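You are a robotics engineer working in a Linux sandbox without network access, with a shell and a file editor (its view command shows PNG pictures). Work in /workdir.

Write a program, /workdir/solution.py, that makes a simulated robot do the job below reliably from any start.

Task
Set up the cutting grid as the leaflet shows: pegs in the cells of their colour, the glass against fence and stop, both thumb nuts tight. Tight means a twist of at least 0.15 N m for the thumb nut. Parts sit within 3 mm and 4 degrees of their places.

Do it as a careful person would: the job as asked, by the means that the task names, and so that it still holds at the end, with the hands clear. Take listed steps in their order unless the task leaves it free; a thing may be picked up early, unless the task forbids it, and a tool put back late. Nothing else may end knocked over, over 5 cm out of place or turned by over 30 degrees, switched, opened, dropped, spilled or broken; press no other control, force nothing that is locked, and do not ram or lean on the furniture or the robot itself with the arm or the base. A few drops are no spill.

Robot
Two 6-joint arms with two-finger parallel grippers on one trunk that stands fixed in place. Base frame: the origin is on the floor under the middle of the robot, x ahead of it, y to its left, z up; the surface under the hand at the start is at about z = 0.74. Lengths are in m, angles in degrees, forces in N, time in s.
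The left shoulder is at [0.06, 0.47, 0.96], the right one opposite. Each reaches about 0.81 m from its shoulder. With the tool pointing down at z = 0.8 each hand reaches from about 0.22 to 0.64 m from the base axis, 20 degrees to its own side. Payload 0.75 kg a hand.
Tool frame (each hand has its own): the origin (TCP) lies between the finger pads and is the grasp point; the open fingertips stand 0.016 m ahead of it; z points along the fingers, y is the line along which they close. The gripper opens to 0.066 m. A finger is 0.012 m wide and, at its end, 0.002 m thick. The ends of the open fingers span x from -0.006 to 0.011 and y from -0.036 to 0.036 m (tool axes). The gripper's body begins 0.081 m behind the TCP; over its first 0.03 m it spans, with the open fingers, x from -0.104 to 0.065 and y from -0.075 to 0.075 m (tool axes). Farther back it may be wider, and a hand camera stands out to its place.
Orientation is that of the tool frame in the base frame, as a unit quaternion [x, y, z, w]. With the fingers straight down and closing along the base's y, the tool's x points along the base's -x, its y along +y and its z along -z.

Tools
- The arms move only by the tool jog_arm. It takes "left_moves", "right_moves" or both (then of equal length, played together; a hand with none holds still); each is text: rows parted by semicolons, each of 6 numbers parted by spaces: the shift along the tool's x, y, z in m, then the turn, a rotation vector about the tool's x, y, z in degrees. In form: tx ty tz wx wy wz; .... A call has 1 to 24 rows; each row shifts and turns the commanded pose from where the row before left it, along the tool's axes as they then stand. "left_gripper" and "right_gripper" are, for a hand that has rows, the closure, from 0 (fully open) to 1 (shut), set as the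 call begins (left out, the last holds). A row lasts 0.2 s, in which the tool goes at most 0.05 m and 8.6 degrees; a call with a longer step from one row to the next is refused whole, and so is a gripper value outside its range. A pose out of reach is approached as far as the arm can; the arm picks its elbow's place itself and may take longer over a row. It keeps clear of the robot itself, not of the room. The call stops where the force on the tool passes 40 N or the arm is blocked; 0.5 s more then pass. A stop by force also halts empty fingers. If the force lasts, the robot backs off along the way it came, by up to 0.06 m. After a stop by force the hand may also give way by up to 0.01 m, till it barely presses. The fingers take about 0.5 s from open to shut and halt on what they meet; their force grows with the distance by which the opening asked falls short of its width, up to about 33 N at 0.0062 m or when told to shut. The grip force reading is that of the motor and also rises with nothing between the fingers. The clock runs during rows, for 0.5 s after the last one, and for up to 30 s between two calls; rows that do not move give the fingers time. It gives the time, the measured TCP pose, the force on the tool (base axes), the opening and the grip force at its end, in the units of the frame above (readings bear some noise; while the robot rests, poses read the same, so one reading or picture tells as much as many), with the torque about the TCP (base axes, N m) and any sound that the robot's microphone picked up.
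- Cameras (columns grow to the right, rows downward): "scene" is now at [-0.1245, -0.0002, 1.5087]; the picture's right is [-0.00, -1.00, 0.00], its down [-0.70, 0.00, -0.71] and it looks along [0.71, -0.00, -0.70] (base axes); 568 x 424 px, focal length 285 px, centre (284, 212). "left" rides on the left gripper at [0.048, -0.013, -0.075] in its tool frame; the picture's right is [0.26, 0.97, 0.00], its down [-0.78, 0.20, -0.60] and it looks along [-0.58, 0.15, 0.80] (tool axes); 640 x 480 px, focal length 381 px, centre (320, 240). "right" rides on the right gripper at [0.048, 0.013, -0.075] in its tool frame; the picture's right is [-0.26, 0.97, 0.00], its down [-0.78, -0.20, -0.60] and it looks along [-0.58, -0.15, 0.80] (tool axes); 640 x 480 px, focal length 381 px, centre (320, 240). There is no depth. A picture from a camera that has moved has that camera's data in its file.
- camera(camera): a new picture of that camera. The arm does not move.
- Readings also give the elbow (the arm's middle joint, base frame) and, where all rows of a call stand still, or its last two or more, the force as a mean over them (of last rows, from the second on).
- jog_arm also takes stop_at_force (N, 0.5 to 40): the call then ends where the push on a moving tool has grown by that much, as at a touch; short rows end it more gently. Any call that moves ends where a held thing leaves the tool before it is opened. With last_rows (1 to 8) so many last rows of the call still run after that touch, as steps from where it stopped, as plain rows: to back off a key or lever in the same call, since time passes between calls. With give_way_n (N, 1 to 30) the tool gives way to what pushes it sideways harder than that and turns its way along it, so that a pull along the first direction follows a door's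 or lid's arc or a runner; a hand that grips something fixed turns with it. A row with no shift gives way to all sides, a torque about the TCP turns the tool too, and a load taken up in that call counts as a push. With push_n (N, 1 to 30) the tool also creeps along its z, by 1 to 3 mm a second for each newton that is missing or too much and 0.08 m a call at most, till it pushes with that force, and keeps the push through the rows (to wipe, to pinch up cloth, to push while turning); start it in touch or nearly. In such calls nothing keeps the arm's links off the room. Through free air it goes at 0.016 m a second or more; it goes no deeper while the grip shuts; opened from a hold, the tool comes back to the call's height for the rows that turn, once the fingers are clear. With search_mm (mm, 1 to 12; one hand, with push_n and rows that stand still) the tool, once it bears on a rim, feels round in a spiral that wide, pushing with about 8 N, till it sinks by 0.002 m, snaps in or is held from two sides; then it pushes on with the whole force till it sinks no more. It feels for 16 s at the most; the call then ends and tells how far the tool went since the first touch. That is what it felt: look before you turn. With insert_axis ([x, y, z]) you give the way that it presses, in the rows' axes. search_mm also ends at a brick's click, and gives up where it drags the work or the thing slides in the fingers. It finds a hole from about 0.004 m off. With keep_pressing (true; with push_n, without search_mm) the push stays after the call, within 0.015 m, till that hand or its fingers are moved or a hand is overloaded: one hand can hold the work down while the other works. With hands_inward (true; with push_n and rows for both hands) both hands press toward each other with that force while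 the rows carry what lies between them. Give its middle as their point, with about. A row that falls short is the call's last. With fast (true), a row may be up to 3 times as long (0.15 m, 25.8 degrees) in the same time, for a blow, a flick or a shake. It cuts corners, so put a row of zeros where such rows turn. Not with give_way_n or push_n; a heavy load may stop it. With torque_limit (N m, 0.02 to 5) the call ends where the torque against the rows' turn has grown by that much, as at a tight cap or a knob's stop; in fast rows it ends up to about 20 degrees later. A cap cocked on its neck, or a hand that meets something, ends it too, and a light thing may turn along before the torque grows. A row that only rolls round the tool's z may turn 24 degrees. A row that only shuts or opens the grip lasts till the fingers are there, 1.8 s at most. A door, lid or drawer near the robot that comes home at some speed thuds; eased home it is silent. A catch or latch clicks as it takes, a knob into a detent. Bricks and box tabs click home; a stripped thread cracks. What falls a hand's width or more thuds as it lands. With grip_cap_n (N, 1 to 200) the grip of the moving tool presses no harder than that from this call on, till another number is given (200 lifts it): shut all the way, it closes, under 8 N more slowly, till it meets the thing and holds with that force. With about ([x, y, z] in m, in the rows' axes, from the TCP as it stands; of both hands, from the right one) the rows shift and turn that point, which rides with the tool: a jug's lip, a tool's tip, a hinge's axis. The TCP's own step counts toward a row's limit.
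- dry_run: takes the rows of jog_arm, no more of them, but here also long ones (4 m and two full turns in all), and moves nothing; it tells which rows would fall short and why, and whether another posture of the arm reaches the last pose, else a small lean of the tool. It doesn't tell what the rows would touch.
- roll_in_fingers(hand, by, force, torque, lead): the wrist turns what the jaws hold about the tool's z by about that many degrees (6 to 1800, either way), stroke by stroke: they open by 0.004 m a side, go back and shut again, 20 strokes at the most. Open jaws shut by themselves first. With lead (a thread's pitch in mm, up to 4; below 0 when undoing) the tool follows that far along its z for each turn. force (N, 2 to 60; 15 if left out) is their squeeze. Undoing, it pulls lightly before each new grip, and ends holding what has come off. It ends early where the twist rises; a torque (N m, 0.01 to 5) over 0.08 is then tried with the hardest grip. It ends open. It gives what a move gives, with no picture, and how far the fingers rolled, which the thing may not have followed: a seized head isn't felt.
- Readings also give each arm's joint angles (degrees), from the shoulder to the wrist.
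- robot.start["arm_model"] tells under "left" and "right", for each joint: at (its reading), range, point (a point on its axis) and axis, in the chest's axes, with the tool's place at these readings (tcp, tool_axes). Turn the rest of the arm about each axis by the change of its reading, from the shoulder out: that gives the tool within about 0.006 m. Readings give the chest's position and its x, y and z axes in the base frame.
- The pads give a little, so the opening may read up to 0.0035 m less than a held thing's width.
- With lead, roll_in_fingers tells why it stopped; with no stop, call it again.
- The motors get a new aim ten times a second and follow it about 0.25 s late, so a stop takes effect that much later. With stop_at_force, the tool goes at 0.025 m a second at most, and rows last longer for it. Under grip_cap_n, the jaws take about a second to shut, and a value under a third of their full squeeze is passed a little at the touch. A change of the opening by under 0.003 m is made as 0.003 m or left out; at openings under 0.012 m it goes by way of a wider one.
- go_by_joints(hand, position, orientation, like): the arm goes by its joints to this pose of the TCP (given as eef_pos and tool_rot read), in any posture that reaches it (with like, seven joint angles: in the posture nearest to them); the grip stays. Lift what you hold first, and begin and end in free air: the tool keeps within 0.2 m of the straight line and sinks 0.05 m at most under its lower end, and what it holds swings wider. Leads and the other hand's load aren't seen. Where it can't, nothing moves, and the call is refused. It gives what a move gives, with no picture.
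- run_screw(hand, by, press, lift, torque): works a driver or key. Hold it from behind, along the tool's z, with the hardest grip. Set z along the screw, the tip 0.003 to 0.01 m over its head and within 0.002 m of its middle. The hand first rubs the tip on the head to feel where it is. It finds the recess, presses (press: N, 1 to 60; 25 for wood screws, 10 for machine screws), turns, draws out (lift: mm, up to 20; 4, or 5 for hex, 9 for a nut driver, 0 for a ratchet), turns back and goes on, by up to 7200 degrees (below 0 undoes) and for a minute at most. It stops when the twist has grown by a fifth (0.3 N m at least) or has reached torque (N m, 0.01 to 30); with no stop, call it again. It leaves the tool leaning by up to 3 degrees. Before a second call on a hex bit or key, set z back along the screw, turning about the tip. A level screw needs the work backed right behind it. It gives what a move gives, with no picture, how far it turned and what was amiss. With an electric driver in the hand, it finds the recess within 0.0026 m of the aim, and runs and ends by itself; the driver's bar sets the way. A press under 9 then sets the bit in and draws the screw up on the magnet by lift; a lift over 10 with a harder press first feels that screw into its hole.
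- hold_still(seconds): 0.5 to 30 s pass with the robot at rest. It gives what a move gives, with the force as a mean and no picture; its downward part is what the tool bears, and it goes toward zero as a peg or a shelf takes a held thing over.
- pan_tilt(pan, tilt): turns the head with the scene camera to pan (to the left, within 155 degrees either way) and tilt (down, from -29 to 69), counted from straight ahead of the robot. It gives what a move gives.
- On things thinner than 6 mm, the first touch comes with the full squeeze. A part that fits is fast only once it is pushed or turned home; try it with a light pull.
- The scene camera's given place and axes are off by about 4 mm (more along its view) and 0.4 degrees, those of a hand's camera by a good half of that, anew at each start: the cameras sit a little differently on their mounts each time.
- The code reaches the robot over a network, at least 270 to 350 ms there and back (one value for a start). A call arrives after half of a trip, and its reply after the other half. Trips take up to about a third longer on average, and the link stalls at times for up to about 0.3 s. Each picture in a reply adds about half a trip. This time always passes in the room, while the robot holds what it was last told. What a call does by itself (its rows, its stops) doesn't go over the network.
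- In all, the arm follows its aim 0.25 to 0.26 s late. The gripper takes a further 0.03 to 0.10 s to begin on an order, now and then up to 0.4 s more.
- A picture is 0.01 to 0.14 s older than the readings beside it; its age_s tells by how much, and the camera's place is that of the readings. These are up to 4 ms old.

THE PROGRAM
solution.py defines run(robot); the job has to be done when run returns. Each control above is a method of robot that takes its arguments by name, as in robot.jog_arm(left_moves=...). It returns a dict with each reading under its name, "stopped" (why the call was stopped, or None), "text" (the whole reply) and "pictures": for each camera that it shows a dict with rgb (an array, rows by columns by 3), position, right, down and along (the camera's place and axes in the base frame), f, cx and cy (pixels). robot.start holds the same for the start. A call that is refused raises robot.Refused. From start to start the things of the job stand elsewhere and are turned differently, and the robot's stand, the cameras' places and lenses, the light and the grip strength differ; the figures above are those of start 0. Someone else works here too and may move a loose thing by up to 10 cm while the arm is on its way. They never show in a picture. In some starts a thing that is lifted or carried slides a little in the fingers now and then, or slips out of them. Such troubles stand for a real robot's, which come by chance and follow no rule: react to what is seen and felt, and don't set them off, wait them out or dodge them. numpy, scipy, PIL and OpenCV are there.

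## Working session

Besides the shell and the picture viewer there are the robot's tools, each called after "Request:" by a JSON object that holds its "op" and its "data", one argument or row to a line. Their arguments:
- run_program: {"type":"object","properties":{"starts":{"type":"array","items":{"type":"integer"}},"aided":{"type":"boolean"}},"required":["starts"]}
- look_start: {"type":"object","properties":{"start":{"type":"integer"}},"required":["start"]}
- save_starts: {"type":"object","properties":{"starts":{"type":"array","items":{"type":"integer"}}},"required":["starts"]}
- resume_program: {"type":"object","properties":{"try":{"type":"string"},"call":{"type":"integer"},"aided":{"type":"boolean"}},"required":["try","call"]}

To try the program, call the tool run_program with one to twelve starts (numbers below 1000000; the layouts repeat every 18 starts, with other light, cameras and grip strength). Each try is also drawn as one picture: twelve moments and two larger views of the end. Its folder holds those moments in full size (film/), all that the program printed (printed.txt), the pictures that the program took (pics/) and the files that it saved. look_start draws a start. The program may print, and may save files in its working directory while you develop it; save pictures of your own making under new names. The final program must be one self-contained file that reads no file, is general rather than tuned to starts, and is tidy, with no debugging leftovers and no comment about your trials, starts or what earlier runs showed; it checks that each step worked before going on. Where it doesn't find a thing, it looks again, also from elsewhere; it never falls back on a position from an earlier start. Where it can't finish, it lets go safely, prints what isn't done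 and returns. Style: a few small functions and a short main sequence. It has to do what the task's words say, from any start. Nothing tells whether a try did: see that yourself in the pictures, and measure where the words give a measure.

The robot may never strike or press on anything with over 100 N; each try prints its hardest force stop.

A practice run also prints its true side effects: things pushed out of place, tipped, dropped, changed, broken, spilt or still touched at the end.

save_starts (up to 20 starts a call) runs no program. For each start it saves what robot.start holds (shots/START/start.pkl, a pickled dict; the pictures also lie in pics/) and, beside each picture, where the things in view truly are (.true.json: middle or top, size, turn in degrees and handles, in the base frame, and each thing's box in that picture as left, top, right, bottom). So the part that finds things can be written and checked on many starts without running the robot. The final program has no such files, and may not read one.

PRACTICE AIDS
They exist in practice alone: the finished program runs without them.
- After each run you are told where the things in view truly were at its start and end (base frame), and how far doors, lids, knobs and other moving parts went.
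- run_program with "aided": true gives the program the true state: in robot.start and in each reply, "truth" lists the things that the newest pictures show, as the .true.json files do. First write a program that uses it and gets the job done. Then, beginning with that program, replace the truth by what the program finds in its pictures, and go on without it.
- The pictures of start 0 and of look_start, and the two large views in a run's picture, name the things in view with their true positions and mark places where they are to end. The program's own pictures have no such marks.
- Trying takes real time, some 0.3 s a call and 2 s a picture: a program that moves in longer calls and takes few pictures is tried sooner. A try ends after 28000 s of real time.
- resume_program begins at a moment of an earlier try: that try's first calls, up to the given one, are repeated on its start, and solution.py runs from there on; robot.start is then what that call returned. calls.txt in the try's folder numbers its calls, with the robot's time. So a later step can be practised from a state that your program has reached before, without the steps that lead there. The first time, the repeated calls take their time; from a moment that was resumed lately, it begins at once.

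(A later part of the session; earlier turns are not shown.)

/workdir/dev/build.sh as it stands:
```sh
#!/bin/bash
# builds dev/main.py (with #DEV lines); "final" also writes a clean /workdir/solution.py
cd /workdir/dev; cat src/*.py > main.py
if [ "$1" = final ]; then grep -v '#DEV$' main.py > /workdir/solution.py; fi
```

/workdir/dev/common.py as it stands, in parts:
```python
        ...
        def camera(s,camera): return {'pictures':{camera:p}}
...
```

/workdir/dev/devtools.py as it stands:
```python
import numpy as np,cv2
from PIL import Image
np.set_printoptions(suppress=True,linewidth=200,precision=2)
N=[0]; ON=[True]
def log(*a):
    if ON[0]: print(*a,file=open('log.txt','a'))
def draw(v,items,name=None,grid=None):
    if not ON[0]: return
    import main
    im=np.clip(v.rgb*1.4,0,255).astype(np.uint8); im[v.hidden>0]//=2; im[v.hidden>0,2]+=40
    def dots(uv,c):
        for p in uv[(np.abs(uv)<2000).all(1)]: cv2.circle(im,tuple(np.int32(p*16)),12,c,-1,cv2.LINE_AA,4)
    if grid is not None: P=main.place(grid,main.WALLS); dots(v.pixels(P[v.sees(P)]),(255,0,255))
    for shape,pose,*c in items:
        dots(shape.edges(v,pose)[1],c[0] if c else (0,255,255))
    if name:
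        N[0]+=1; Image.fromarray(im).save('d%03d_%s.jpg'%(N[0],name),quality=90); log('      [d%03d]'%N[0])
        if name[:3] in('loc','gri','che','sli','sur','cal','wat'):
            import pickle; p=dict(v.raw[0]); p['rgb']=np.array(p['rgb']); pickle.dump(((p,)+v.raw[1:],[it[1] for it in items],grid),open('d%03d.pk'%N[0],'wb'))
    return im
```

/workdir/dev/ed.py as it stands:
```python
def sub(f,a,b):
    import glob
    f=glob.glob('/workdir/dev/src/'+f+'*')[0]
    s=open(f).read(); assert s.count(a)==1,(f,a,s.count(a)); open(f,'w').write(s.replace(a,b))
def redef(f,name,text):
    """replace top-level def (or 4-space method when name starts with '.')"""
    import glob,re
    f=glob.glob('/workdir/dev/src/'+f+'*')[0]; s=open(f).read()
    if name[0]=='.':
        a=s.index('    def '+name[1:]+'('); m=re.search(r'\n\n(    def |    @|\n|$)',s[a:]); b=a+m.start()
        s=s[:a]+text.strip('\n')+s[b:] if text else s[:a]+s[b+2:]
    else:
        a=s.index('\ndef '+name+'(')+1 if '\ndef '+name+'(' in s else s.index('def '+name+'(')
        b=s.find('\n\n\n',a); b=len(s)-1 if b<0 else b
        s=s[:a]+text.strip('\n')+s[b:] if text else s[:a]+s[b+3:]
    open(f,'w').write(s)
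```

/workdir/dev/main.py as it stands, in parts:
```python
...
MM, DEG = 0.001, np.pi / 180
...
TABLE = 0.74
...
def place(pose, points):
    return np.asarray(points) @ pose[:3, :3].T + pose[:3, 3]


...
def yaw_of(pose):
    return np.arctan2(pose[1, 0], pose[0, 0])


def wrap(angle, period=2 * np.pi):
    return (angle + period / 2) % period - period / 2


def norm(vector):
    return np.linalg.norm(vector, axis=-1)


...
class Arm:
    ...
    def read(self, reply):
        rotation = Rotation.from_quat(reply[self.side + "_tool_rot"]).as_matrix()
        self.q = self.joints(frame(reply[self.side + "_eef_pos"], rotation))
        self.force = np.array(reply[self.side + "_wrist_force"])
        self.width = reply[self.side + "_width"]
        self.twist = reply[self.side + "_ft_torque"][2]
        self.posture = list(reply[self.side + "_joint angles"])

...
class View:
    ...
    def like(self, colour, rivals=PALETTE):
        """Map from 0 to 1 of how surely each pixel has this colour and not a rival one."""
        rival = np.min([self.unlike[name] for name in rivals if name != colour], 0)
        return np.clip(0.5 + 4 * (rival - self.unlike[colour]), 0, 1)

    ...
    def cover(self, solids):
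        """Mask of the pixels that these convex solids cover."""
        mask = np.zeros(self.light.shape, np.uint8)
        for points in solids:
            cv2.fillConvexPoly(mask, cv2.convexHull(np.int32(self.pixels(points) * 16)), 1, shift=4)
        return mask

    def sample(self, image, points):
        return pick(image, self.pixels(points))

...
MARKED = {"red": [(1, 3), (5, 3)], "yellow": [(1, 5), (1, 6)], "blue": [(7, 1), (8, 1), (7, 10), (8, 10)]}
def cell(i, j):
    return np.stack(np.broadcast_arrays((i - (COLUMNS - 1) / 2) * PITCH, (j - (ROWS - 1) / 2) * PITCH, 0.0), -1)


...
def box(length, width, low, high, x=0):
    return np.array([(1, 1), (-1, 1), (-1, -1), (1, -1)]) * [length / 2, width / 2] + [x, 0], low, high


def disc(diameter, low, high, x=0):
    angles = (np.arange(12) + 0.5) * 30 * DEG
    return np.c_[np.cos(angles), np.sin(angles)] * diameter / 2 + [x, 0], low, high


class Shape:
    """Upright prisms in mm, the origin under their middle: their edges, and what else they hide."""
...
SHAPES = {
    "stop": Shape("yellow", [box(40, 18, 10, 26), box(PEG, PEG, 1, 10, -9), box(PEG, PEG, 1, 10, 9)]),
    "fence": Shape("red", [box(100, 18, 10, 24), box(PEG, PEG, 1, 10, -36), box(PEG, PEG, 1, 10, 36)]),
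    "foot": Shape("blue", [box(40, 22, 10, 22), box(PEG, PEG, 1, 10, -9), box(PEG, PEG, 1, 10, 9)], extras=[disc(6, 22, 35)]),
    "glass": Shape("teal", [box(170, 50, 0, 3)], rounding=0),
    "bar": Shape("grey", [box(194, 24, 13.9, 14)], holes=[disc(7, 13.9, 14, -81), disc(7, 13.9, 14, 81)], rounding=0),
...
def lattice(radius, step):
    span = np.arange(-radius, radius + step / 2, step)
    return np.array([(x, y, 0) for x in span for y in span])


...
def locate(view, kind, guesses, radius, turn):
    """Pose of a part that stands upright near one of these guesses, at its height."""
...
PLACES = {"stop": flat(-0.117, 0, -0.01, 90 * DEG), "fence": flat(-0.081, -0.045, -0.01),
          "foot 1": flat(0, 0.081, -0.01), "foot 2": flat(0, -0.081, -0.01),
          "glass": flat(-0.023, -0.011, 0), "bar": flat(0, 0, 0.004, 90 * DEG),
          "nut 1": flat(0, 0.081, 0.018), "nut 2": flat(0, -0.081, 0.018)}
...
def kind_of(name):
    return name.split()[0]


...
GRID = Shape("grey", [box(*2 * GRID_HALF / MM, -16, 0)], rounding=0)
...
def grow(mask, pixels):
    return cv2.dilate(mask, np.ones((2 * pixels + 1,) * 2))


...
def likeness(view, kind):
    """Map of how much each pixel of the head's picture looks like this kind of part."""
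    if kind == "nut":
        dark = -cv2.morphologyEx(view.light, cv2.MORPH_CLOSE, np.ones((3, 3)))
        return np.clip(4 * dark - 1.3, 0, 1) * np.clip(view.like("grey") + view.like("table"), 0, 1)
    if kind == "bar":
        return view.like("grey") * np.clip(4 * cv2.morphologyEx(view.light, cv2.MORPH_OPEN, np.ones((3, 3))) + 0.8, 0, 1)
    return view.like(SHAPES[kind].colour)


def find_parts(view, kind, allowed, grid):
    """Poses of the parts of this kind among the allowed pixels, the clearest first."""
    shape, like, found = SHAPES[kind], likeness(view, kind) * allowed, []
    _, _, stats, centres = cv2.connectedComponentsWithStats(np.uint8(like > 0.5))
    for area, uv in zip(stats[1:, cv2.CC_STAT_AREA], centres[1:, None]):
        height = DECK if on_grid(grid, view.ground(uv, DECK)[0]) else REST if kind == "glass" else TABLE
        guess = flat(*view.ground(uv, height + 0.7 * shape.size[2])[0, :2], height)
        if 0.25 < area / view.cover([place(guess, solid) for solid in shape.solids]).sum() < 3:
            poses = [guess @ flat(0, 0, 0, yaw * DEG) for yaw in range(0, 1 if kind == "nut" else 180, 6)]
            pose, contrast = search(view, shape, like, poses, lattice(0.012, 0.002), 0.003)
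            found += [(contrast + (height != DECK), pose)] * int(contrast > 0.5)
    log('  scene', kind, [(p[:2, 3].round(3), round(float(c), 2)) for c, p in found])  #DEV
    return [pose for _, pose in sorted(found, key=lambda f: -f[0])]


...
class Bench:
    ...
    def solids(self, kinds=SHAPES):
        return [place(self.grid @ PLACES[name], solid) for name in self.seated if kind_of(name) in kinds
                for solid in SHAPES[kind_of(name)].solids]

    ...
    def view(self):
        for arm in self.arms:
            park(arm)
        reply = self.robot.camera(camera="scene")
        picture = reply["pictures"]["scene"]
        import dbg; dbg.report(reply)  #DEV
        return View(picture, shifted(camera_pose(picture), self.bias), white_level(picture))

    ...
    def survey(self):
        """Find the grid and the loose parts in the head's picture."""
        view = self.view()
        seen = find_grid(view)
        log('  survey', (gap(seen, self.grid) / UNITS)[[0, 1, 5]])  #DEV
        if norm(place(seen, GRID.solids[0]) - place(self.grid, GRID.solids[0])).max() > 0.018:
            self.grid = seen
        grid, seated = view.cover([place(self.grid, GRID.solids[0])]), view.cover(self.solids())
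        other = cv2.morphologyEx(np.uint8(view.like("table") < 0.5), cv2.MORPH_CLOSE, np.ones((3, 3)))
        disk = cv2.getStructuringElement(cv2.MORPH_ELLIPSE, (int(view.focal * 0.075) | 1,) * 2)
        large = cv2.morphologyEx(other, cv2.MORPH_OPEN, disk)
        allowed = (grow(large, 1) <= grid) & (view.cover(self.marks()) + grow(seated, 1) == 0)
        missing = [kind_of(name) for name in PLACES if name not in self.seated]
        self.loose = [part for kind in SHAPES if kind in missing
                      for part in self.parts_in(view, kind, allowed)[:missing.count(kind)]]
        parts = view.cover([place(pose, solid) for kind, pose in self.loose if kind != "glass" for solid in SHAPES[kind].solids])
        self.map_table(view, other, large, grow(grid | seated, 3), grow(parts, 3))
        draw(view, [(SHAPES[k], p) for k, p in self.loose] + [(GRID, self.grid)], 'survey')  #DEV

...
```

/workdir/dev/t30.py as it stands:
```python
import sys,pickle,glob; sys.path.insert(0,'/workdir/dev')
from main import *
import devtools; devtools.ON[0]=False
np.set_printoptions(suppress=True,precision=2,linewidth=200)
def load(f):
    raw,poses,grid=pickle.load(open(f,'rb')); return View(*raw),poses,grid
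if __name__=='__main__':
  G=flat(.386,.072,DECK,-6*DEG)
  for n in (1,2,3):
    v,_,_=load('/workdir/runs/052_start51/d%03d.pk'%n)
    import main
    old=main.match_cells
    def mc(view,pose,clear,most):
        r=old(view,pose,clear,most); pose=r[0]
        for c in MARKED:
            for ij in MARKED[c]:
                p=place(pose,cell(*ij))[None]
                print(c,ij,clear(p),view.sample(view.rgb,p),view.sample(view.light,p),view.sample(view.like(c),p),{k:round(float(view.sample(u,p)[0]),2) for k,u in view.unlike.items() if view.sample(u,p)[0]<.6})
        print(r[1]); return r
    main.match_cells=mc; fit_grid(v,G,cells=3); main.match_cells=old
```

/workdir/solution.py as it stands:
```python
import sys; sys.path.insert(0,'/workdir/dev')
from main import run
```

View /workdir/dev/v.png

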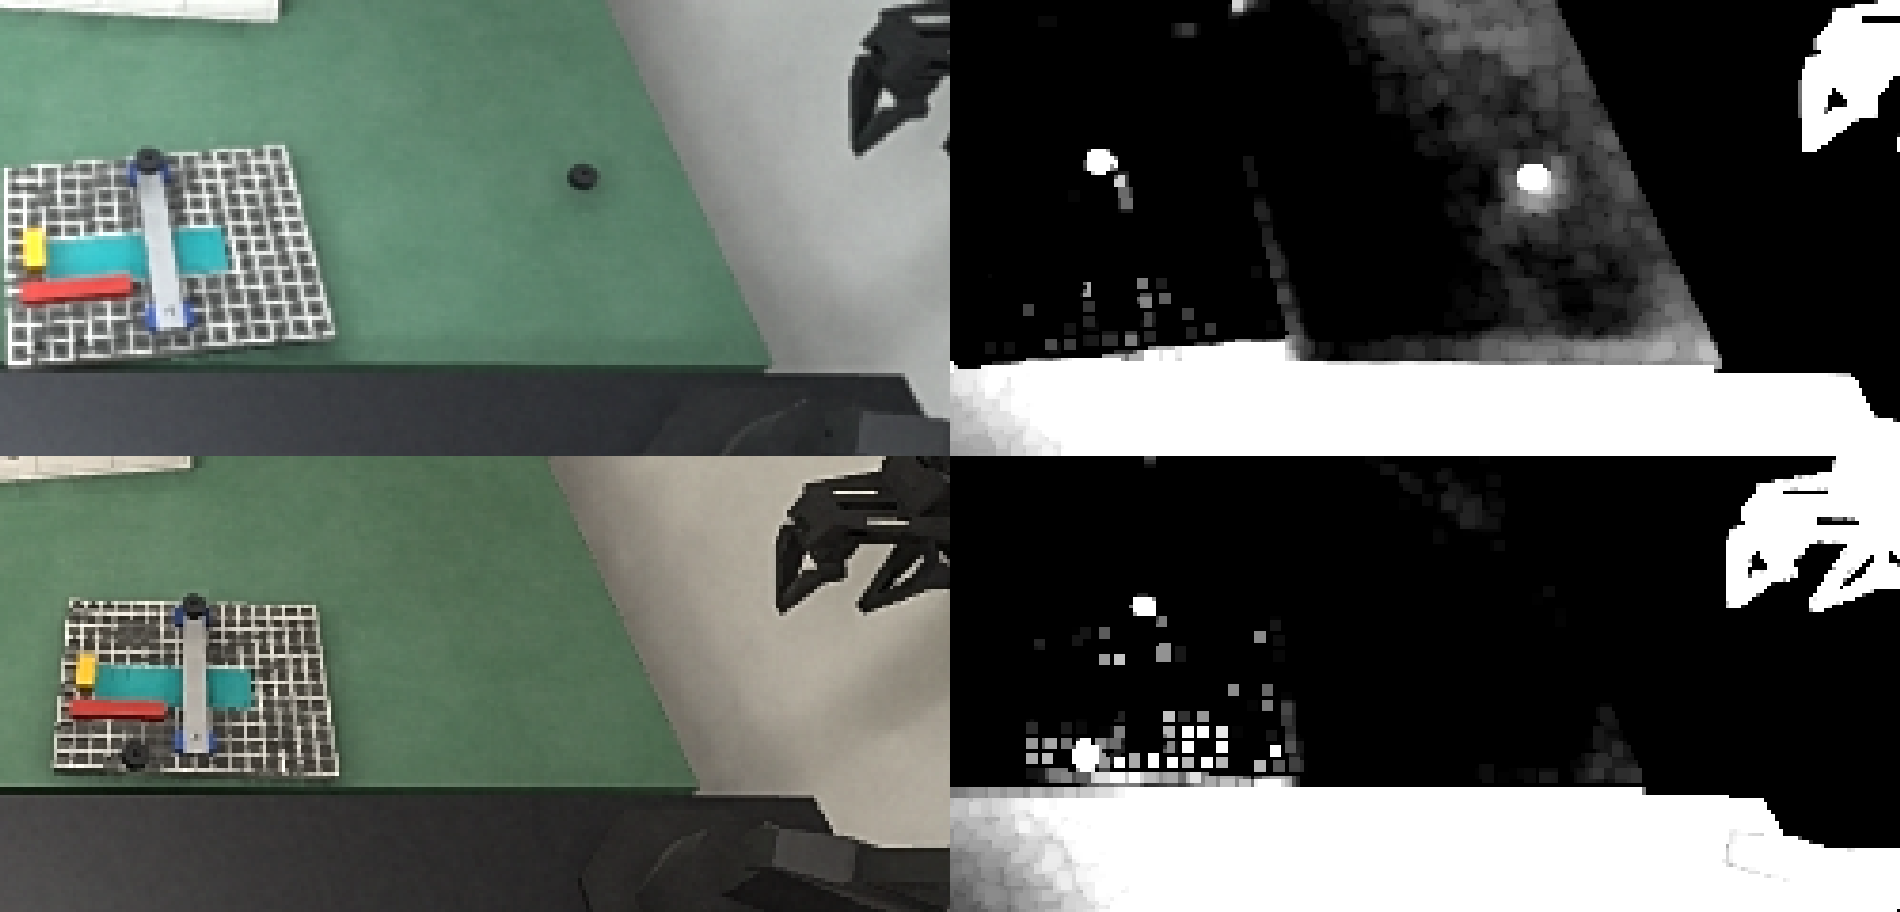

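```bash
cd /workdir/dev; cat > /tmp/e2.py <<'EOF'
from ed import *
sub('j','''        dark = -cv2.morphologyEx(view.light, cv2.MORPH_CLOSE, np.ones((3, 3)))
        return np.clip(4 * dark - 1.3, 0, 1) * np.clip(view.like("grey") + view.like("table"), 0, 1)
''','''        inner, outer = (cv2.morphologyEx(view.light, cv2.MORPH_CLOSE, view.disk(size)) for size in (0.018, 0.045))
        return np.clip(4 * (np.minimum(outer, 0.1) - inner) - 1, 0, 1) * np.clip(view.like("grey") + view.like("table"), 0, 1)
''')
sub('j','''        disk = cv2.getStructuringElement(cv2.MORPH_ELLIPSE, (int(view.focal * 0.075) | 1,) * 2)
        large = cv2.morphologyEx(other, cv2.MORPH_OPEN, disk)
''','''        large = cv2.morphologyEx(other, cv2.MORPH_OPEN, view.disk(0.073))
''')
sub('c','''    def sample(self''','''    def disk(self, diameter):
        """Mask as wide as a thing of this diameter on the table in the middle of the picture."""
        pixels = self.focal * diameter * self.camera[2, 2] / (TABLE - self.camera[2, 3])
        return cv2.getStructuringElement(cv2.MORPH_ELLIPSE, (int(pixels) | 1,) * 2)

    def sample(self''')
EOF
PYTHONPATH=. python /tmp/e2.py; ./build.sh; cat > t33.py <<'EOF'
from t30 import *
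import main,re
res=[]
out=[]
main.log=lambda *a: out.append(a)
for f in sorted(glob.glob('/workdir/runs/053_start*/d*_survey.jpg'))[::3]+['/workdir/runs/053_start39/d106_survey.jpg','/workdir/runs/053_start42/d122_survey.jpg']+sorted(glob.glob('/workdir/runs/052_start49/d*_survey.jpg'))[-1:]:
    v,ps,_=load(f[:-11]+'.pk'); G=ps[-1]
    n=f.split('/')[-1][:4]; L=open(f.rsplit('/',1)[0]+'/log.txt').read(); old=L[:L.index('['+n+']')].split('\n')[-2]
    grid=v.cover([place(G,GRID.solids[0])])
    other = cv2.morphologyEx(np.uint8(v.like("table") < 0.5), cv2.MORPH_CLOSE, np.ones((3, 3)))
    large = cv2.morphologyEx(other, cv2.MORPH_OPEN, v.disk(0.073))
    marks=[place(G, cell(*ij) + lattice(0.01, 0.02)) for cells in MARKED.values() for ij in cells]
    allowed=(grow(large,1)<=grid)&(v.cover(marks)==0)
    find_parts(v,'nut',allowed,G)
    sh=lambda s: re.sub(r'array|[\[\]\(\) ]','',str(s)).replace('scenenut','')
    print(f[18:-11],v.disk(.018).shape[0],sh(out[-1][2]),' | ',sh(old))
EOF
python t33.py
```

```text
start39/d001 5 0.45,-0.28,1.67  |  0.46,-0.28,1.76,0.26,-0.05,1.7
start39/d025 5 0.45,-0.28,1.66  |  0.46,-0.28,1.76,0.26,-0.05,1.7
start39/d042 5 0.45,-0.28,1.66,0.42,-0.47,1.63  |  0.46,-0.28,1.74
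start39/d067 5 0.45,-0.28,1.66,0.42,-0.47,1.58  |  0.46,-0.28,1.73
start39/d087 5 0.45,-0.28,1.66,0.42,-0.47,1.54  |  0.46,-0.28,1.7
start39/d112 5 0.42,-0.47,1.6  |  
start41/d003 5 0.49,-0.22,1.58,0.47,-0.32,1.58  |  0.49,-0.22,1.73,0.47,-0.32,1.75
start41/d031 5 0.49,-0.22,1.58,0.47,-0.32,1.58  |  0.49,-0.22,1.73,0.47,-0.32,1.77
start41/d042 5 0.47,-0.32,1.59,0.41,-0.41,1.67  |  0.47,-0.32,1.76,0.41,-0.41,1.74
start41/d065 5 0.47,-0.32,1.6,0.41,-0.41,1.68  |  0.47,-0.32,1.76,0.41,-0.41,1.75
start41/d091 5 0.47,-0.32,1.59,0.41,-0.41,1.68  |  0.47,-0.32,1.77,0.41,-0.41,1.75
start42/d013 3 0.79,-0.01,1.5,0.6,-0.04,1.71,0.33,-0.01,0.61,0.33,-0.22,1.74,0.33,-0.,0.63  |  0.6,-0.04,1.77,0.33,-0.22,1.74
start42/d037 3 0.6,-0.04,1.72,0.41,0.02,0.56,0.41,0.01,0.63,0.41,-0.,0.6,0.32,0.02,0.54,0.33,-0.22,1.72,0.3,0.,0.56,0.29,0.16,0.57,0.28,0.,0.65,0.28,0.,0.66  |  0.6,-0.04,1.77,0.33,-0.22,1.74
start42/d058 3 0.79,-0.,1.6,0.78,0.06,1.53,0.6,-0.04,1.73,0.37,0.02,0.52,0.33,-0.22,1.73,0.31,-0.05,0.55,0.31,-0.09,0.53,0.26,0.05,0.54,0.26,-0.07,0.54  |  0.6,-0.04,1.77,0.33,-0.22,1.74
start42/d086 3 0.79,-0.,1.58,0.78,0.06,1.54,0.6,-0.04,1.71,0.39,-0.08,0.52,0.36,-0.11,0.51,0.33,-0.22,1.73,0.27,0.03,0.62,0.27,0.06,0.54,0.25,-0.11,0.53,0.27,0.03,0.62,0.25,-0.04,0.54,0.25,0.08,0.5  |  0.6,-0.04,1.77,0.33,-0.22,1.74
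start42/d107 3 0.79,-0.,1.57,0.78,0.06,1.55,0.6,-0.04,1.73,0.41,-0.02,0.52,0.4,-0.19,0.55,0.29,-0.1,0.55,0.26,0.01,0.62,0.26,0.02,0.53  |  0.6,-0.04,1.77
start42/d127 3 0.79,-0.01,1.5,0.39,0.07,0.55,0.37,-0.09,0.57,0.28,-0.09,0.53,0.24,-0.1,0.55,0.25,0.07,0.53,0.24,0.01,0.52,0.24,-0.07,0.55  |  
start42/d149 3 0.79,-0.,1.56,0.78,0.06,1.55,0.39,0.07,0.55,0.37,-0.09,0.58,0.28,-0.09,0.54,0.24,-0.1,0.54,0.24,0.02,0.54,0.24,-0.07,0.54  |  
start42/d169 3 0.79,-0.01,1.51,0.39,0.07,0.54,0.37,-0.09,0.58,0.25,0.07,0.5,0.28,-0.09,0.54,0.24,-0.1,0.56,0.24,0.02,0.54,0.24,-0.07,0.55  |  
start43/d015 5 0.62,-0.18,1.57,0.45,-0.12,1.64  |  0.62,-0.18,1.72,0.45,-0.12,1.74
start43/d039 5 0.62,-0.18,1.55,0.43,-0.48,1.6  |  0.62,-0.18,1.73,0.43,-0.49,1.72
start43/d055 5 0.62,-0.18,1.54,0.43,-0.48,1.63  |  0.62,-0.18,1.73,0.43,-0.49,1.71
start43/d084 5 0.62,-0.18,1.56,0.43,-0.48,1.62  |  0.62,-0.18,1.73,0.43,-0.48,1.66
start44/d001 5 0.58,-0.1,1.66  |  0.58,-0.1,1.75,0.33,-0.1,1.73
start44/d025 5 0.58,-0.1,1.66,0.33,-0.1,1.57  |  0.58,-0.1,1.74,0.33,-0.1,1.73
start44/d043 5 0.58,-0.1,1.7,0.41,-0.49,1.62  |  0.58,-0.1,1.74,0.41,-0.49,1.67
start44/d070 5 0.58,-0.1,1.64,0.41,-0.49,1.65  |  0.58,-0.1,1.72,0.41,-0.49,1.61
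start44/d096 5 0.58,-0.1,1.66,0.41,-0.49,1.57  |  0.58,-0.1,1.75,0.41,-0.49,1.66
start44/d118 5 0.41,-0.47,1.51  |  0.41,-0.47,1.61
start44/d134 5 0.49,-0.43,0.65  |  0.49,-0.43,0.63
start44/d157 5 0.49,-0.43,0.63  |  0.49,-0.43,0.65
start45/d012 5 0.41,-0.19,1.55,0.39,-0.12,1.66  |  0.41,-0.19,1.73,0.39,-0.12,1.74
start45/d037 5 0.41,-0.19,1.55,0.39,-0.12,1.67  |  0.41,-0.19,1.73,0.39,-0.12,1.74
start45/d061 5 0.41,-0.19,1.56,0.39,-0.12,1.66  |  0.41,-0.19,1.73,0.39,-0.12,1.74
start45/d085 5 0.41,-0.19,1.55,0.39,-0.12,1.69  |  0.41,-0.19,1.72,0.39,-0.12,1.74
start49/d021 5 0.6,-0.05,1.7,0.57,-0.13,1.72  |  0.6,-0.05,1.73,0.57,-0.13,1.74
start49/d039 5 0.6,-0.05,1.7,0.57,-0.13,1.72  |  0.6,-0.05,1.73,0.57,-0.13,1.75
start49/d057 5 0.6,-0.05,1.7,0.57,-0.13,1.72  |  0.6,-0.05,1.71,0.57,-0.13,1.73
start49/d074 5 0.6,-0.05,1.69,0.57,-0.13,1.72  |  0.6,-0.05,1.71,0.57,-0.13,1.74
start49/d106 5 0.6,-0.05,1.69  |  0.6,-0.05,1.71
start51/d013 5 0.55,-0.21,1.69,0.3,-0.15,1.7  |  0.55,-0.21,1.75,0.3,-0.15,1.71
start51/d035 5 0.55,-0.21,1.71,0.3,-0.15,1.7  |  0.55,-0.21,1.75,0.29,-0.16,1.71
start51/d061 5 0.55,-0.21,1.69,0.3,-0.15,1.7  |  0.55,-0.21,1.75,0.29,-0.15,1.7
start51/d082 5 0.55,-0.21,1.71,0.3,-0.15,1.69  |  0.55,-0.21,1.75,0.29,-0.16,1.71
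start51/d100 5 0.55,-0.21,1.71,0.41,-0.5,1.7  |  0.55,-0.21,1.75,0.41,-0.5,1.7
start55/d002 5 0.59,-0.11,1.71,0.39,-0.1,1.53  |  0.59,-0.11,1.73,0.39,-0.1,1.74
start55/d030 5 0.59,-0.11,1.63,0.39,-0.1,1.54  |  0.59,-0.11,1.72,0.39,-0.1,1.74
start55/d047 5 0.59,-0.11,1.7,0.39,-0.1,1.57  |  0.59,-0.11,1.72,0.39,-0.1,1.73
start55/d057 5 0.59,-0.11,1.71,0.33,-0.47,1.65  |  0.59,-0.11,1.7,0.33,-0.47,1.53
start55/d080 5 0.59,-0.11,1.72,0.33,-0.47,1.62  |  0.59,-0.11,1.72,0.33,-0.47,1.63
start55/d118 5 0.59,-0.11,1.72,0.33,-0.47,1.68  |  0.59,-0.12,1.73,0.33,-0.47,1.62
start55/d148 5 0.59,-0.11,1.69,0.33,-0.47,1.69  |  0.59,-0.11,1.7,0.33,-0.47,1.61
start55/d174 5 0.59,-0.11,1.68,0.37,-0.01,0.56  |  0.59,-0.11,1.73
start58/d003 5 0.43,-0.29,1.68,0.32,-0.3,1.72  |  0.42,-0.29,1.77,0.32,-0.3,1.76
start58/d027 5 0.42,-0.29,1.72,0.32,-0.3,1.73  |  0.42,-0.29,1.77,0.32,-0.3,1.75
start58/d050 5 0.42,-0.29,1.66,0.32,-0.3,1.71  |  0.42,-0.29,1.75,0.32,-0.3,1.73
start58/d085 5 0.42,-0.29,1.74  |  0.42,-0.29,1.76
start66/d015 5 0.43,-0.28,1.52,0.38,-0.32,1.67  |  0.43,-0.28,1.75,0.38,-0.33,1.71
start66/d043 5 0.43,-0.28,1.55,0.38,-0.32,1.68  |  0.43,-0.28,1.75,0.38,-0.33,1.71
start66/d056 5 0.46,-0.42,1.58,0.38,-0.33,1.6  |  0.47,-0.42,1.7,0.38,-0.33,1.74
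start66/d075 5 0.46,-0.42,1.58,0.38,-0.33,1.6  |  0.47,-0.42,1.71,0.38,-0.33,1.74
start68/d001 5 0.56,-0.24,1.62,0.42,-0.18,1.67  |  0.56,-0.23,1.73,0.42,-0.18,1.72
start68/d027 5 0.56,-0.24,1.62,0.42,-0.18,1.65  |  0.56,-0.23,1.73,0.42,-0.18,1.74
start68/d047 5 0.56,-0.24,1.64,0.42,-0.18,1.66  |  0.56,-0.23,1.72,0.42,-0.18,1.71
start68/d075 5 0.56,-0.24,1.6,0.42,-0.18,1.66  |  0.56,-0.23,1.73,0.42,-0.18,1.72
start68/d092 5 0.56,-0.24,1.62,0.42,-0.18,1.65  |  0.56,-0.23,1.72,0.42,-0.18,1.69
start68/d104 5 0.56,-0.24,1.62,0.42,-0.41,1.71  |  0.56,-0.23,1.7,0.42,-0.41,1.61
start39/d106 5 0.42,-0.47,1.59  |  
start42/d122 3 0.79,-0.01,1.51,0.4,0.04,0.5,0.4,-0.19,0.51,0.25,-0.15,0.59,0.29,-0.1,0.52  |  
start49/d121 5   |  
```

```bash
cd /workdir/dev; cat > t33.py <<'EOF'
from t30 import *
import main,re
out=[]
main.log=lambda *a: out.append(a)
D=[]
for f in sorted(glob.glob('/workdir/runs/053_start*/d*_survey.jpg'))[::5]+['/workdir/runs/053_start39/d106_survey.jpg','/workdir/runs/053_start42/d122_survey.jpg','/workdir/runs/053_start42/d127_survey.jpg']+sorted(glob.glob('/workdir/runs/052_start49/d*_survey.jpg'))[-1:]:
    v,ps,_=load(f[:-11]+'.pk'); G=ps[-1]
    n=f.split('/')[-1][:4]; L=open(f.rsplit('/',1)[0]+'/log.txt').read(); old=L[:L.index('['+n+']')].split('\n')[-2]
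    old=[(float(a),float(b)) for a,b in re.findall(r'\[ *(-?[\d.]+) *, *(-?[\d.]+) *\]',old)]
    grid=v.cover([place(G,GRID.solids[0])])
    other = cv2.morphologyEx(np.uint8(v.like("table") < 0.5), cv2.MORPH_CLOSE, np.ones((3, 3)))
    large = cv2.morphologyEx(other, cv2.MORPH_OPEN, v.disk(0.073))
    marks=[place(G, cell(*ij) + lattice(0.01, 0.02)) for cells in MARKED.values() for ij in cells]+[place(G@PLACES[k],SHAPES['nut'].solids[0]) for k in('nut 1','nut 2')]
    D.append((f[18:-11],v,G,(grow(large,1)<=grid)&(grow(v.cover(marks),1)==0),old))
def mk(sig,k,c,close):
    def likeness(view,kind):
        scale=view.focal*view.camera[2,2]/(TABLE-view.camera[2,3])
        fine=cv2.GaussianBlur(view.light,(0,0),sig*scale)
        around=cv2.medianBlur(np.uint8(np.clip(40*fine+128,0,255)),int(.07*scale)|1)/40-3.2
        if close: fine=np.maximum(fine,cv2.morphologyEx(view.light, cv2.MORPH_CLOSE, np.ones((3, 3))))
        return np.clip(k*(around-fine-c)+.5,0,1)*np.clip(view.like("grey") + view.like("table"), 0, 1)
    return likeness
if __name__=='__main__':
  for par in ((.004,5,.4,0),(.004,5,.5,0),(.003,4,.5,0),(.004,5,.4,1)):
    main.likeness=mk(*par); tc=[]; extra=[]; miss=[]
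    for name,v,G,al,old in D:
        find_parts(v,'nut',al,G); new=out[-1][2]
        for p,c in new:
            if any(norm(p-o)<.02 for o in old): tc.append(c%1)
            else: extra.append('%s(%.2f %.2f %.2f)'%(name[5:],*p,c))
        miss+=[(name,o) for o in old if not any(norm(p-o)<.02 for p,c in new)]
    print(par,len(tc),np.quantile(tc,[0,.1,.5]),'miss',miss,'\n   extra',' '.join(extra)[:900])
EOF
python t33.py
```

```text
(0.004, 5, 0.4, 0) 66 [0.52 0.55 0.63] miss [('start39/d001', (0.26, -0.05)), ('start43/d001', (0.45, -0.12)), ('start44/d011', (0.33, -0.1)), ('start44/d128', (0.49, -0.43)), ('start44/d157', (0.49, -0.43)), ('start51/d084', (0.29, -0.15))] 
   extra 39/d073(0.42 -0.47 1.64) 39/d112(0.42 -0.47 1.55) 42/d107(0.78 0.06 1.52) 39/d106(0.42 -0.47 1.55)
(0.004, 5, 0.5, 0) 11 [0.52 0.53 0.56] miss [('start39/d001', (0.46, -0.28)), ('start39/d001', (0.26, -0.05)), ('start39/d040', (0.46, -0.28)), ('start39/d040', (0.43, -0.47)), ('start39/d073', (0.46, -0.28)), ('start41/d027', (0.49, -0.22)), ('start41/d027', (0.47, -0.32)), ('start41/d052', (0.47, -0.32)), ('start41/d052', (0.41, -0.41)), ('start41/d091', (0.47, -0.32)), ('start41/d091', (0.41, -0.41)), ('start43/d001', (0.62, -0.18)), ('start43/d001', (0.45, -0.12)), ('start43/d039', (0.62, -0.18)), ('start43/d039', (0.43, -0.49)), ('start43/d072', (0.62, -0.18)), ('start43/d072', (0.43, -0.48)), ('start44/d011', (0.58, -0.1)), ('start44/d011', (0.33, -0.1)), ('start44/d043', (0.58, -0.1)), ('start44/d043', (0.41, -0.49)), ('start44/d084', (0.58, -0.1)), ('start44/d084', (0.41, -0.49)), ('start44/d128', (0.49, -0.43)), ('start44/d157', (0.49, -0.43)), ('start45/d026', (0.41, -0.19)), ('start45/d026', (0.39, -0.12)), ('start45/d069', (0.41, -0.19)), ('start45/d069', (0.39, -0.12)), ('start49/d021',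 (0.6, -0.05)), ('start49/d021', (0.57, -0.13)), ('start49/d045', (0.57, -0.13)), ('start49/d086', (0.6, -0.05)), ('start49/d086', (0.57, -0.13)), ('start51/d013', (0.55, -0.21)), ('start51/d013', (0.3, -0.15)), ('start51/d049', (0.55, -0.21)), ('start51/d049', (0.3, -0.15)), ('start51/d084', (0.55, -0.21)), ('start51/d084', (0.29, -0.15)), ('start55/d002', (0.39, -0.1)), ('start55/d043', (0.39, -0.1)), ('start55/d067', (0.33, -0.47)), ('start55/d118', (0.33, -0.47)), ('start55/d161', (0.33, -0.47)), ('start58/d013', (0.42, -0.29)), ('start58/d013', (0.32, -0.3)), ('start58/d050', (0.42, -0.29)), ('start58/d050', (0.32, -0.3)), ('start66/d003', (0.43, -0.28)), ('start66/d003', (0.38, -0.33)), ('start66/d047', (0.47, -0.42)), ('start66/d047', (0.38, -0.33)), ('start66/d075', (0.47, -0.42)), ('start66/d075', (0.38, -0.33)), ('start68/d017', (0.56, -0.23)), ('start68/d017', (0.42, -0.18)), ('start68/d059', (0.56, -0.23)), ('start68/d059', (0.42, -0.18)), ('start68/d092', (0.56, -0.23)), ('start68/d092', (0.42, -0.18))] 
   extra 
(0.003, 4, 0.5, 0) 29 [0.5  0.51 0.55] miss [('start39/d001', (0.26, -0.05)), ('start39/d040', (0.43, -0.47)), ('start41/d027', (0.47, -0.32)), ('start41/d052', (0.47, -0.32)), ('start41/d052', (0.41, -0.41)), ('start41/d091', (0.47, -0.32)), ('start43/d001', (0.62, -0.18)), ('start43/d001', (0.45, -0.12)), ('start43/d039', (0.62, -0.18)), ('start43/d039', (0.43, -0.49)), ('start43/d072', (0.62, -0.18)), ('start43/d072', (0.43, -0.48)), ('start44/d011', (0.33, -0.1)), ('start44/d043', (0.41, -0.49)), ('start44/d084', (0.41, -0.49)), ('start44/d128', (0.49, -0.43)), ('start44/d157', (0.49, -0.43)), ('start45/d026', (0.41, -0.19)), ('start45/d026', (0.39, -0.12)), ('start45/d069', (0.41, -0.19)), ('start45/d069', (0.39, -0.12)), ('start49/d021', (0.57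, -0.13)), ('start49/d045', (0.57, -0.13)), ('start49/d086', (0.57, -0.13)), ('start51/d013', (0.3, -0.15)), ('start51/d049', (0.3, -0.15)), ('start51/d084', (0.29, -0.15)), ('start55/d002', (0.39, -0.1)), ('start55/d067', (0.33, -0.47)), ('start55/d118', (0.33, -0.47)), ('start55/d161', (0.33, -0.47)), ('start58/d013', (0.42, -0.29)), ('start66/d003', (0.43, -0.28)), ('start66/d003', (0.38, -0.33)), ('start66/d047', (0.47, -0.42)), ('start66/d047', (0.38, -0.33)), ('start66/d075', (0.47, -0.42)), ('start66/d075', (0.38, -0.33)), ('start68/d017', (0.42, -0.18)), ('start68/d059', (0.56, -0.23)), ('start68/d059', (0.42, -0.18)), ('start68/d092', (0.56, -0.23)), ('start68/d092', (0.42, -0.18))] 
   extra 39/d073(0.42 -0.47 1.51) 42/d107(0.78 0.06 1.50)
(0.004, 5, 0.4, 1) 44 [0.5  0.52 0.57] miss [('start39/d001', (0.26, -0.05)), ('start39/d040', (0.43, -0.47)), ('start43/d001', (0.45, -0.12)), ('start43/d072', (0.43, -0.48)), ('start44/d011', (0.33, -0.1)), ('start44/d043', (0.41, -0.49)), ('start44/d084', (0.41, -0.49)), ('start44/d128', (0.49, -0.43)), ('start44/d157', (0.49, -0.43)), ('start45/d026', (0.39, -0.12)), ('start45/d069', (0.39, -0.12)), ('start49/d021', (0.57, -0.13)), ('start49/d045', (0.57, -0.13)), ('start49/d086', (0.57, -0.13)), ('start51/d013', (0.55, -0.21)), ('start51/d013', (0.3, -0.15)), ('start51/d049', (0.55, -0.21)), ('start51/d049', (0.3, -0.15)), ('start51/d084', (0.29, -0.15)), ('start55/d002', (0.39, -0.1)), ('start55/d043', (0.39, -0.1)), ('start55/d067', (0.59, -0.12)), ('start55/d067', (0.33, -0.47)), ('start58/d013', (0.42, -0.29)), ('start66/d047', (0.47, -0.42)), ('start66/d075', (0.47, -0.42)), ('start68/d017', (0.42, -0.18)), ('start68/d092', (0.42, -0.18))] 
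   extra 39/d073(0.42 -0.46 1.53) 42/d107(0.78 0.06 1.51)
```

```bash
cd /workdir/dev; cat > t34.py <<'EOF'
from t33 import *
def mk(c,op):
    def likeness(view,kind):
        inner=cv2.morphologyEx(view.light, cv2.MORPH_CLOSE, np.ones((3, 3)))
        outer=np.minimum(cv2.morphologyEx(view.light, cv2.MORPH_CLOSE, view.disk(.045)),0)
        like=np.clip(4*(outer-inner-c)+.5,0,1)*np.clip(view.like("grey") + view.like("table"), 0, 1)
        if op: like=np.minimum(like,cv2.dilate(cv2.morphologyEx(like,cv2.MORPH_OPEN,view.disk(.0195)),np.ones((3,3))))
        return like
    return likeness
for par in ((.35,0),(.4,0),(.35,1),(.3,1)):
    main.likeness=mk(*par); tc=[]; extra=[]; miss=[]
    for name,v,G,al,old in D:
        find_parts(v,'nut',al,G); new=out[-1][2]
        for p,c in new:
            if any(norm(p-o)<.02 for o in old): tc.append(c%1)
            else: extra.append('%s(%.2f %.2f %.2f)'%(name[5:],*p,c))
        miss+=[(name,o) for o in old if not any(norm(p-o)<.02 for p,c in new)]
    print(par,len(tc),np.quantile(tc,[0,.1,.5]),'miss',str(miss)[:200],'\n   extra',len(extra),' '.join(extra)[:600])
EOF
python t34.py
```

```text
(0.35, 0) 69 [0.51 0.68 0.73] miss [('start39/d001', (0.26, -0.05)), ('start44/d128', (0.49, -0.43)), ('start44/d157', (0.49, -0.43))] 
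   extra 9 39/d073(0.42 -0.47 1.66) 39/d112(0.42 -0.47 1.71) 42/d027(0.28 -0.00 0.50) 42/d073(0.39 0.10 0.61) 42/d139(0.24 0.02 0.51) 39/d106(0.42 -0.47 1.70) 42/d127(0.24 0.03 0.53) 42/d127(0.24 -0.10 0.51) 49/d121(0.25 -0.16 0.56)
(0.4, 0) 67 [0.54 0.63 0.71] miss [('start39/d001', (0.26, -0.05)), ('start44/d011', (0.33, -0.1)), ('start44/d128', (0.49, -0.43)), ('start44/d157', (0.49, -0.43)), ('start51/d084', (0.29, -0.15))] 
   extra 5 39/d073(0.42 -0.47 1.64) 39/d112(0.42 -0.47 1.62) 42/d139(0.24 0.02 0.55) 39/d106(0.42 -0.47 1.59) 42/d127(0.24 0.02 0.58)
(0.35, 1) 68 [0.51 0.69 0.73] miss [('start39/d001', (0.26, -0.05)), ('start44/d128', (0.49, -0.43)), ('start44/d157', (0.49, -0.43)), ('start51/d084', (0.29, -0.15))] 
   extra 5 39/d073(0.42 -0.47 1.66) 39/d112(0.42 -0.47 1.70) 42/d139(0.24 0.02 0.60) 39/d106(0.42 -0.47 1.70) 42/d127(0.24 0.02 0.60)
(0.3, 1) 70 [0.51 0.71 0.73] miss [('start44/d128', (0.49, -0.43)), ('start44/d157', (0.49, -0.43))] 
   extra 6 39/d073(0.42 -0.47 1.61) 39/d112(0.42 -0.47 1.71) 42/d139(0.24 0.02 0.56) 39/d106(0.42 -0.47 1.70) 42/d122(0.25 -0.00 0.60) 42/d127(0.24 0.02 0.57)
```

```bash
cd /workdir/dev; sed -i 's/outer=np.minimum(cv2.morphologyEx(view.light, cv2.MORPH_CLOSE, view.disk(.045)),0)/outer=np.minimum(cv2.dilate(inner, view.disk(.05)),0)/; s/^for par in .*/for par in ((.35,1),(.4,1),(.4,0)):/' t34.py; python t34.py
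```

```text
(0.35, 1) 70 [0.52 0.66 0.73] miss [('start44/d128', (0.49, -0.43)), ('start44/d157', (0.49, -0.43))] 
   extra 3 39/d112(0.42 -0.47 1.71) 66/d047(0.92 -0.42 1.52) 39/d106(0.42 -0.47 1.71)
(0.4, 1) 70 [0.53 0.67 0.72] miss [('start44/d128', (0.49, -0.43)), ('start44/d157', (0.49, -0.43))] 
   extra 2 39/d112(0.42 -0.47 1.71) 39/d106(0.42 -0.47 1.69)
(0.4, 0) 70 [0.56 0.67 0.72] miss [('start44/d128', (0.49, -0.43)), ('start44/d157', (0.49, -0.43))] 
   extra 3 39/d112(0.42 -0.47 1.71) 51/d049(0.22 0.03 1.53) 39/d106(0.42 -0.47 1.69)
```

```bash
cd /workdir/dev; cat > /tmp/e3.py <<'EOF'
from ed import *
sub('j','''        inner, outer = (cv2.morphologyEx(view.light, cv2.MORPH_CLOSE, view.disk(size)) for size in (0.018, 0.045))
        return np.clip(4 * (np.minimum(outer, 0.1) - inner) - 1, 0, 1) * np.clip(view.like("grey") + view.like("table"), 0, 1)
''','''        light = cv2.morphologyEx(view.light, cv2.MORPH_CLOSE, np.ones((3, 3)))
        dark = np.minimum(cv2.dilate(light, view.disk(0.05)), 0) - light
        like = np.clip(4 * dark - 1.1, 0, 1) * np.clip(view.like("grey") + view.like("table"), 0, 1)
        return np.minimum(like, grow(cv2.morphologyEx(like, cv2.MORPH_OPEN, view.disk(0.0205)), 1))
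''')
sub('j','int(contrast > 0.5)','int(contrast > 0.42)')
EOF
PYTHONPATH=. python /tmp/e3.py; ./build.sh; cat > t34.py <<'EOF'
from t33 import *
tc=[]; extra=[]; miss=[]
for name,v,G,al,old in D:
    find_parts(v,'nut',al,G); new=out[-1][2]
    for p,c in new:
        if any(norm(p-o)<.02 for o in old): tc.append(c%1)
        else: extra.append('%s(%.2f %.2f %.2f)'%(name[5:],*p,c))
    miss+=[(name,o) for o in old if not any(norm(p-o)<.02 for p,c in new)]
print(len(tc),np.quantile(tc,[0,.1,.5]),'miss',str(miss)[:200],'\n   extra',len(extra),' '.join(extra)[:600], {v.disk(.0205).shape for _,v,*_ in D})
EOF
python t34.py
```

```text
70 [0.53 0.66 0.72] miss [('start44/d128', (0.49, -0.43)), ('start44/d157', (0.49, -0.43))] 
   extra 5 39/d112(0.42 -0.47 1.71) 66/d075(0.92 -0.42 1.46) 66/d075(0.78 -0.39 1.45) 39/d106(0.42 -0.47 1.69) 49/d121(0.22 -0.14 1.43) {(5, 5), (7, 7)}
```

```bash
cd /workdir/dev; cat > t35.py <<'EOF'
from t30 import *
for n in (122,127):
    v,ps,_=load('/workdir/runs/053_start42/d%03d.pk'%n); lk=likeness(v,'nut'); u=np.int32(v.pixels(np.array([[.242+.01*(n==122),.029-.03*(n==122),.765]]))[0])
    print(u,v.disk(.0205).shape)
    print(np.hstack([np.int32(lk[u[1]-7:u[1]+10,u[0]-9:u[0]+9]*9.9),np.int32(-v.light[u[1]-7:u[1]+10,u[0]-9:u[0]+9].clip(-.99,0)*10)]))
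EOF
python t35.py | sed 's/ //g' | sed -E 's/^(\[+.{18})/\1  /'
```

```text
[283248](5,5)
[[000000000000000222  644505443455505444]
[000000000000000222  255606650345505555]
[000000000000000222  000000000002102443]
[000000000499902222  598807760366607664]
[000000050999907722  454505452699827675]
[000000065999999872  555606444987887444]
[000000009999999821  000000006879978433]
[000000009999999871  656007399779978553]
[000000009999999874  555394459777789775]
[000000009999999774  655343329977788454]
[000000000999994774  000222200999993567]
[000000000799991444  999766510499753334]
[000000014555555666  899967987444456777]
[000000014555555666  344445554445556666]
[000000014555305666  334444553444556655]
[000000011012000666  222333333333444444]
[000000000000000000  999999999999999999]]
[276250](5,5)
[[000000000000000000  445043340445354450]
[000000000000000000  446043441445043340]
[000000000000000000  120002320345054450]
[000000000000000000  231012112010020000]
[000000200999088000  567074422565077990]
[000011229999998000  445054336989964450]
[000011299999998000  335054358778894560]
[000001199999990000  430003388799890000]
[000014999999999900  663087697789899940]
[000014999999999900  331053598777775778]
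[000014999999999900  540065599977965710]
[000000004999900000  000000003999720000]
[999999999999999999  877787765557566777]
[999999999999999999  656657988888888888]
[999999999999999999  999999999999999999]
[999999999999999999  999999999999999999]
[998999880000006999  554555444555554555]]
```

```bash
cd /workdir/dev; cat > t36.py <<'EOF'
from t30 import *
import main,re
out=[]
main.log=lambda *a: out.append(a); main.draw=lambda *a:None
old=dict(SHAPES)
new={"stop": Shape("yellow", [box(40, 18, 10, 26)]),"fence": Shape("red", [box(100, 18, 10, 24)]),"foot": Shape("blue", [box(40, 22, 10, 22)], extras=[disc(6, 22, 35)])}
R={k:[] for k in new}
for f in sorted(glob.glob('/workdir/runs/05[23]_start*/log.txt')):
    L=open(f).read().split('\n')
    for i,l in enumerate(L):
        m=re.match(r'  CHECK (stop|fence|foot)',l)
        if not m: continue
        k=m[1]; d=f[:-7]; v,(p,),_=load(d+L[i-1].strip()[1:-1]+'.pk'); G=load(d+L[i-3].strip()[1:-1]+'.pk')[2]
        t=min((G@PLACES[n] for n in PLACES if kind_of(n)==k),key=lambda t:norm(t[:3,3]-p[:3,3]))
        row=[]
        for S in (old,new):
            SHAPES[k]=S[k]; q=locate(v,k,[t],.008,3*DEG); row+=[norm((q-t)[:2,3])/MM,abs(wrap(yaw_of(q)-yaw_of(t)))/DEG,out[-1][2],out[-1][3]]
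        R[k].append(row)
for k in R: print(k,len(R[k]),'\n',np.quantile(R[k],[0,.5,.9,1],axis=0))
EOF
python t36.py
```

```text
stop 23 
 [[0.08 0.02 0.75 0.64 0.07 0.   0.83 0.66]
 [0.57 0.24 0.91 0.75 0.38 0.24 1.   0.89]
 [1.38 0.63 0.97 0.8  0.66 0.48 1.   1.  ]
 [1.98 0.89 0.98 0.89 0.9  0.88 1.   1.  ]]
fence 23 
 [[0.13 0.01 0.82 0.68 0.12 0.   0.87 0.75]
 [0.61 0.09 0.83 0.76 0.62 0.08 1.   0.83]
 [1.46 0.25 0.91 0.8  1.47 0.28 1.   0.86]
 [1.57 0.28 0.97 0.85 1.56 0.29 1.   0.88]]
foot 42 
 [[0.07 0.01 0.62 0.52 0.07 0.02 0.89 0.72]
 [0.45 0.19 0.92 0.77 0.46 0.16 0.98 0.96]
 [0.78 0.48 0.99 0.85 0.81 0.43 1.   0.99]
 [3.56 0.96 1.   0.94 1.03 0.94 1.   0.99]]
```

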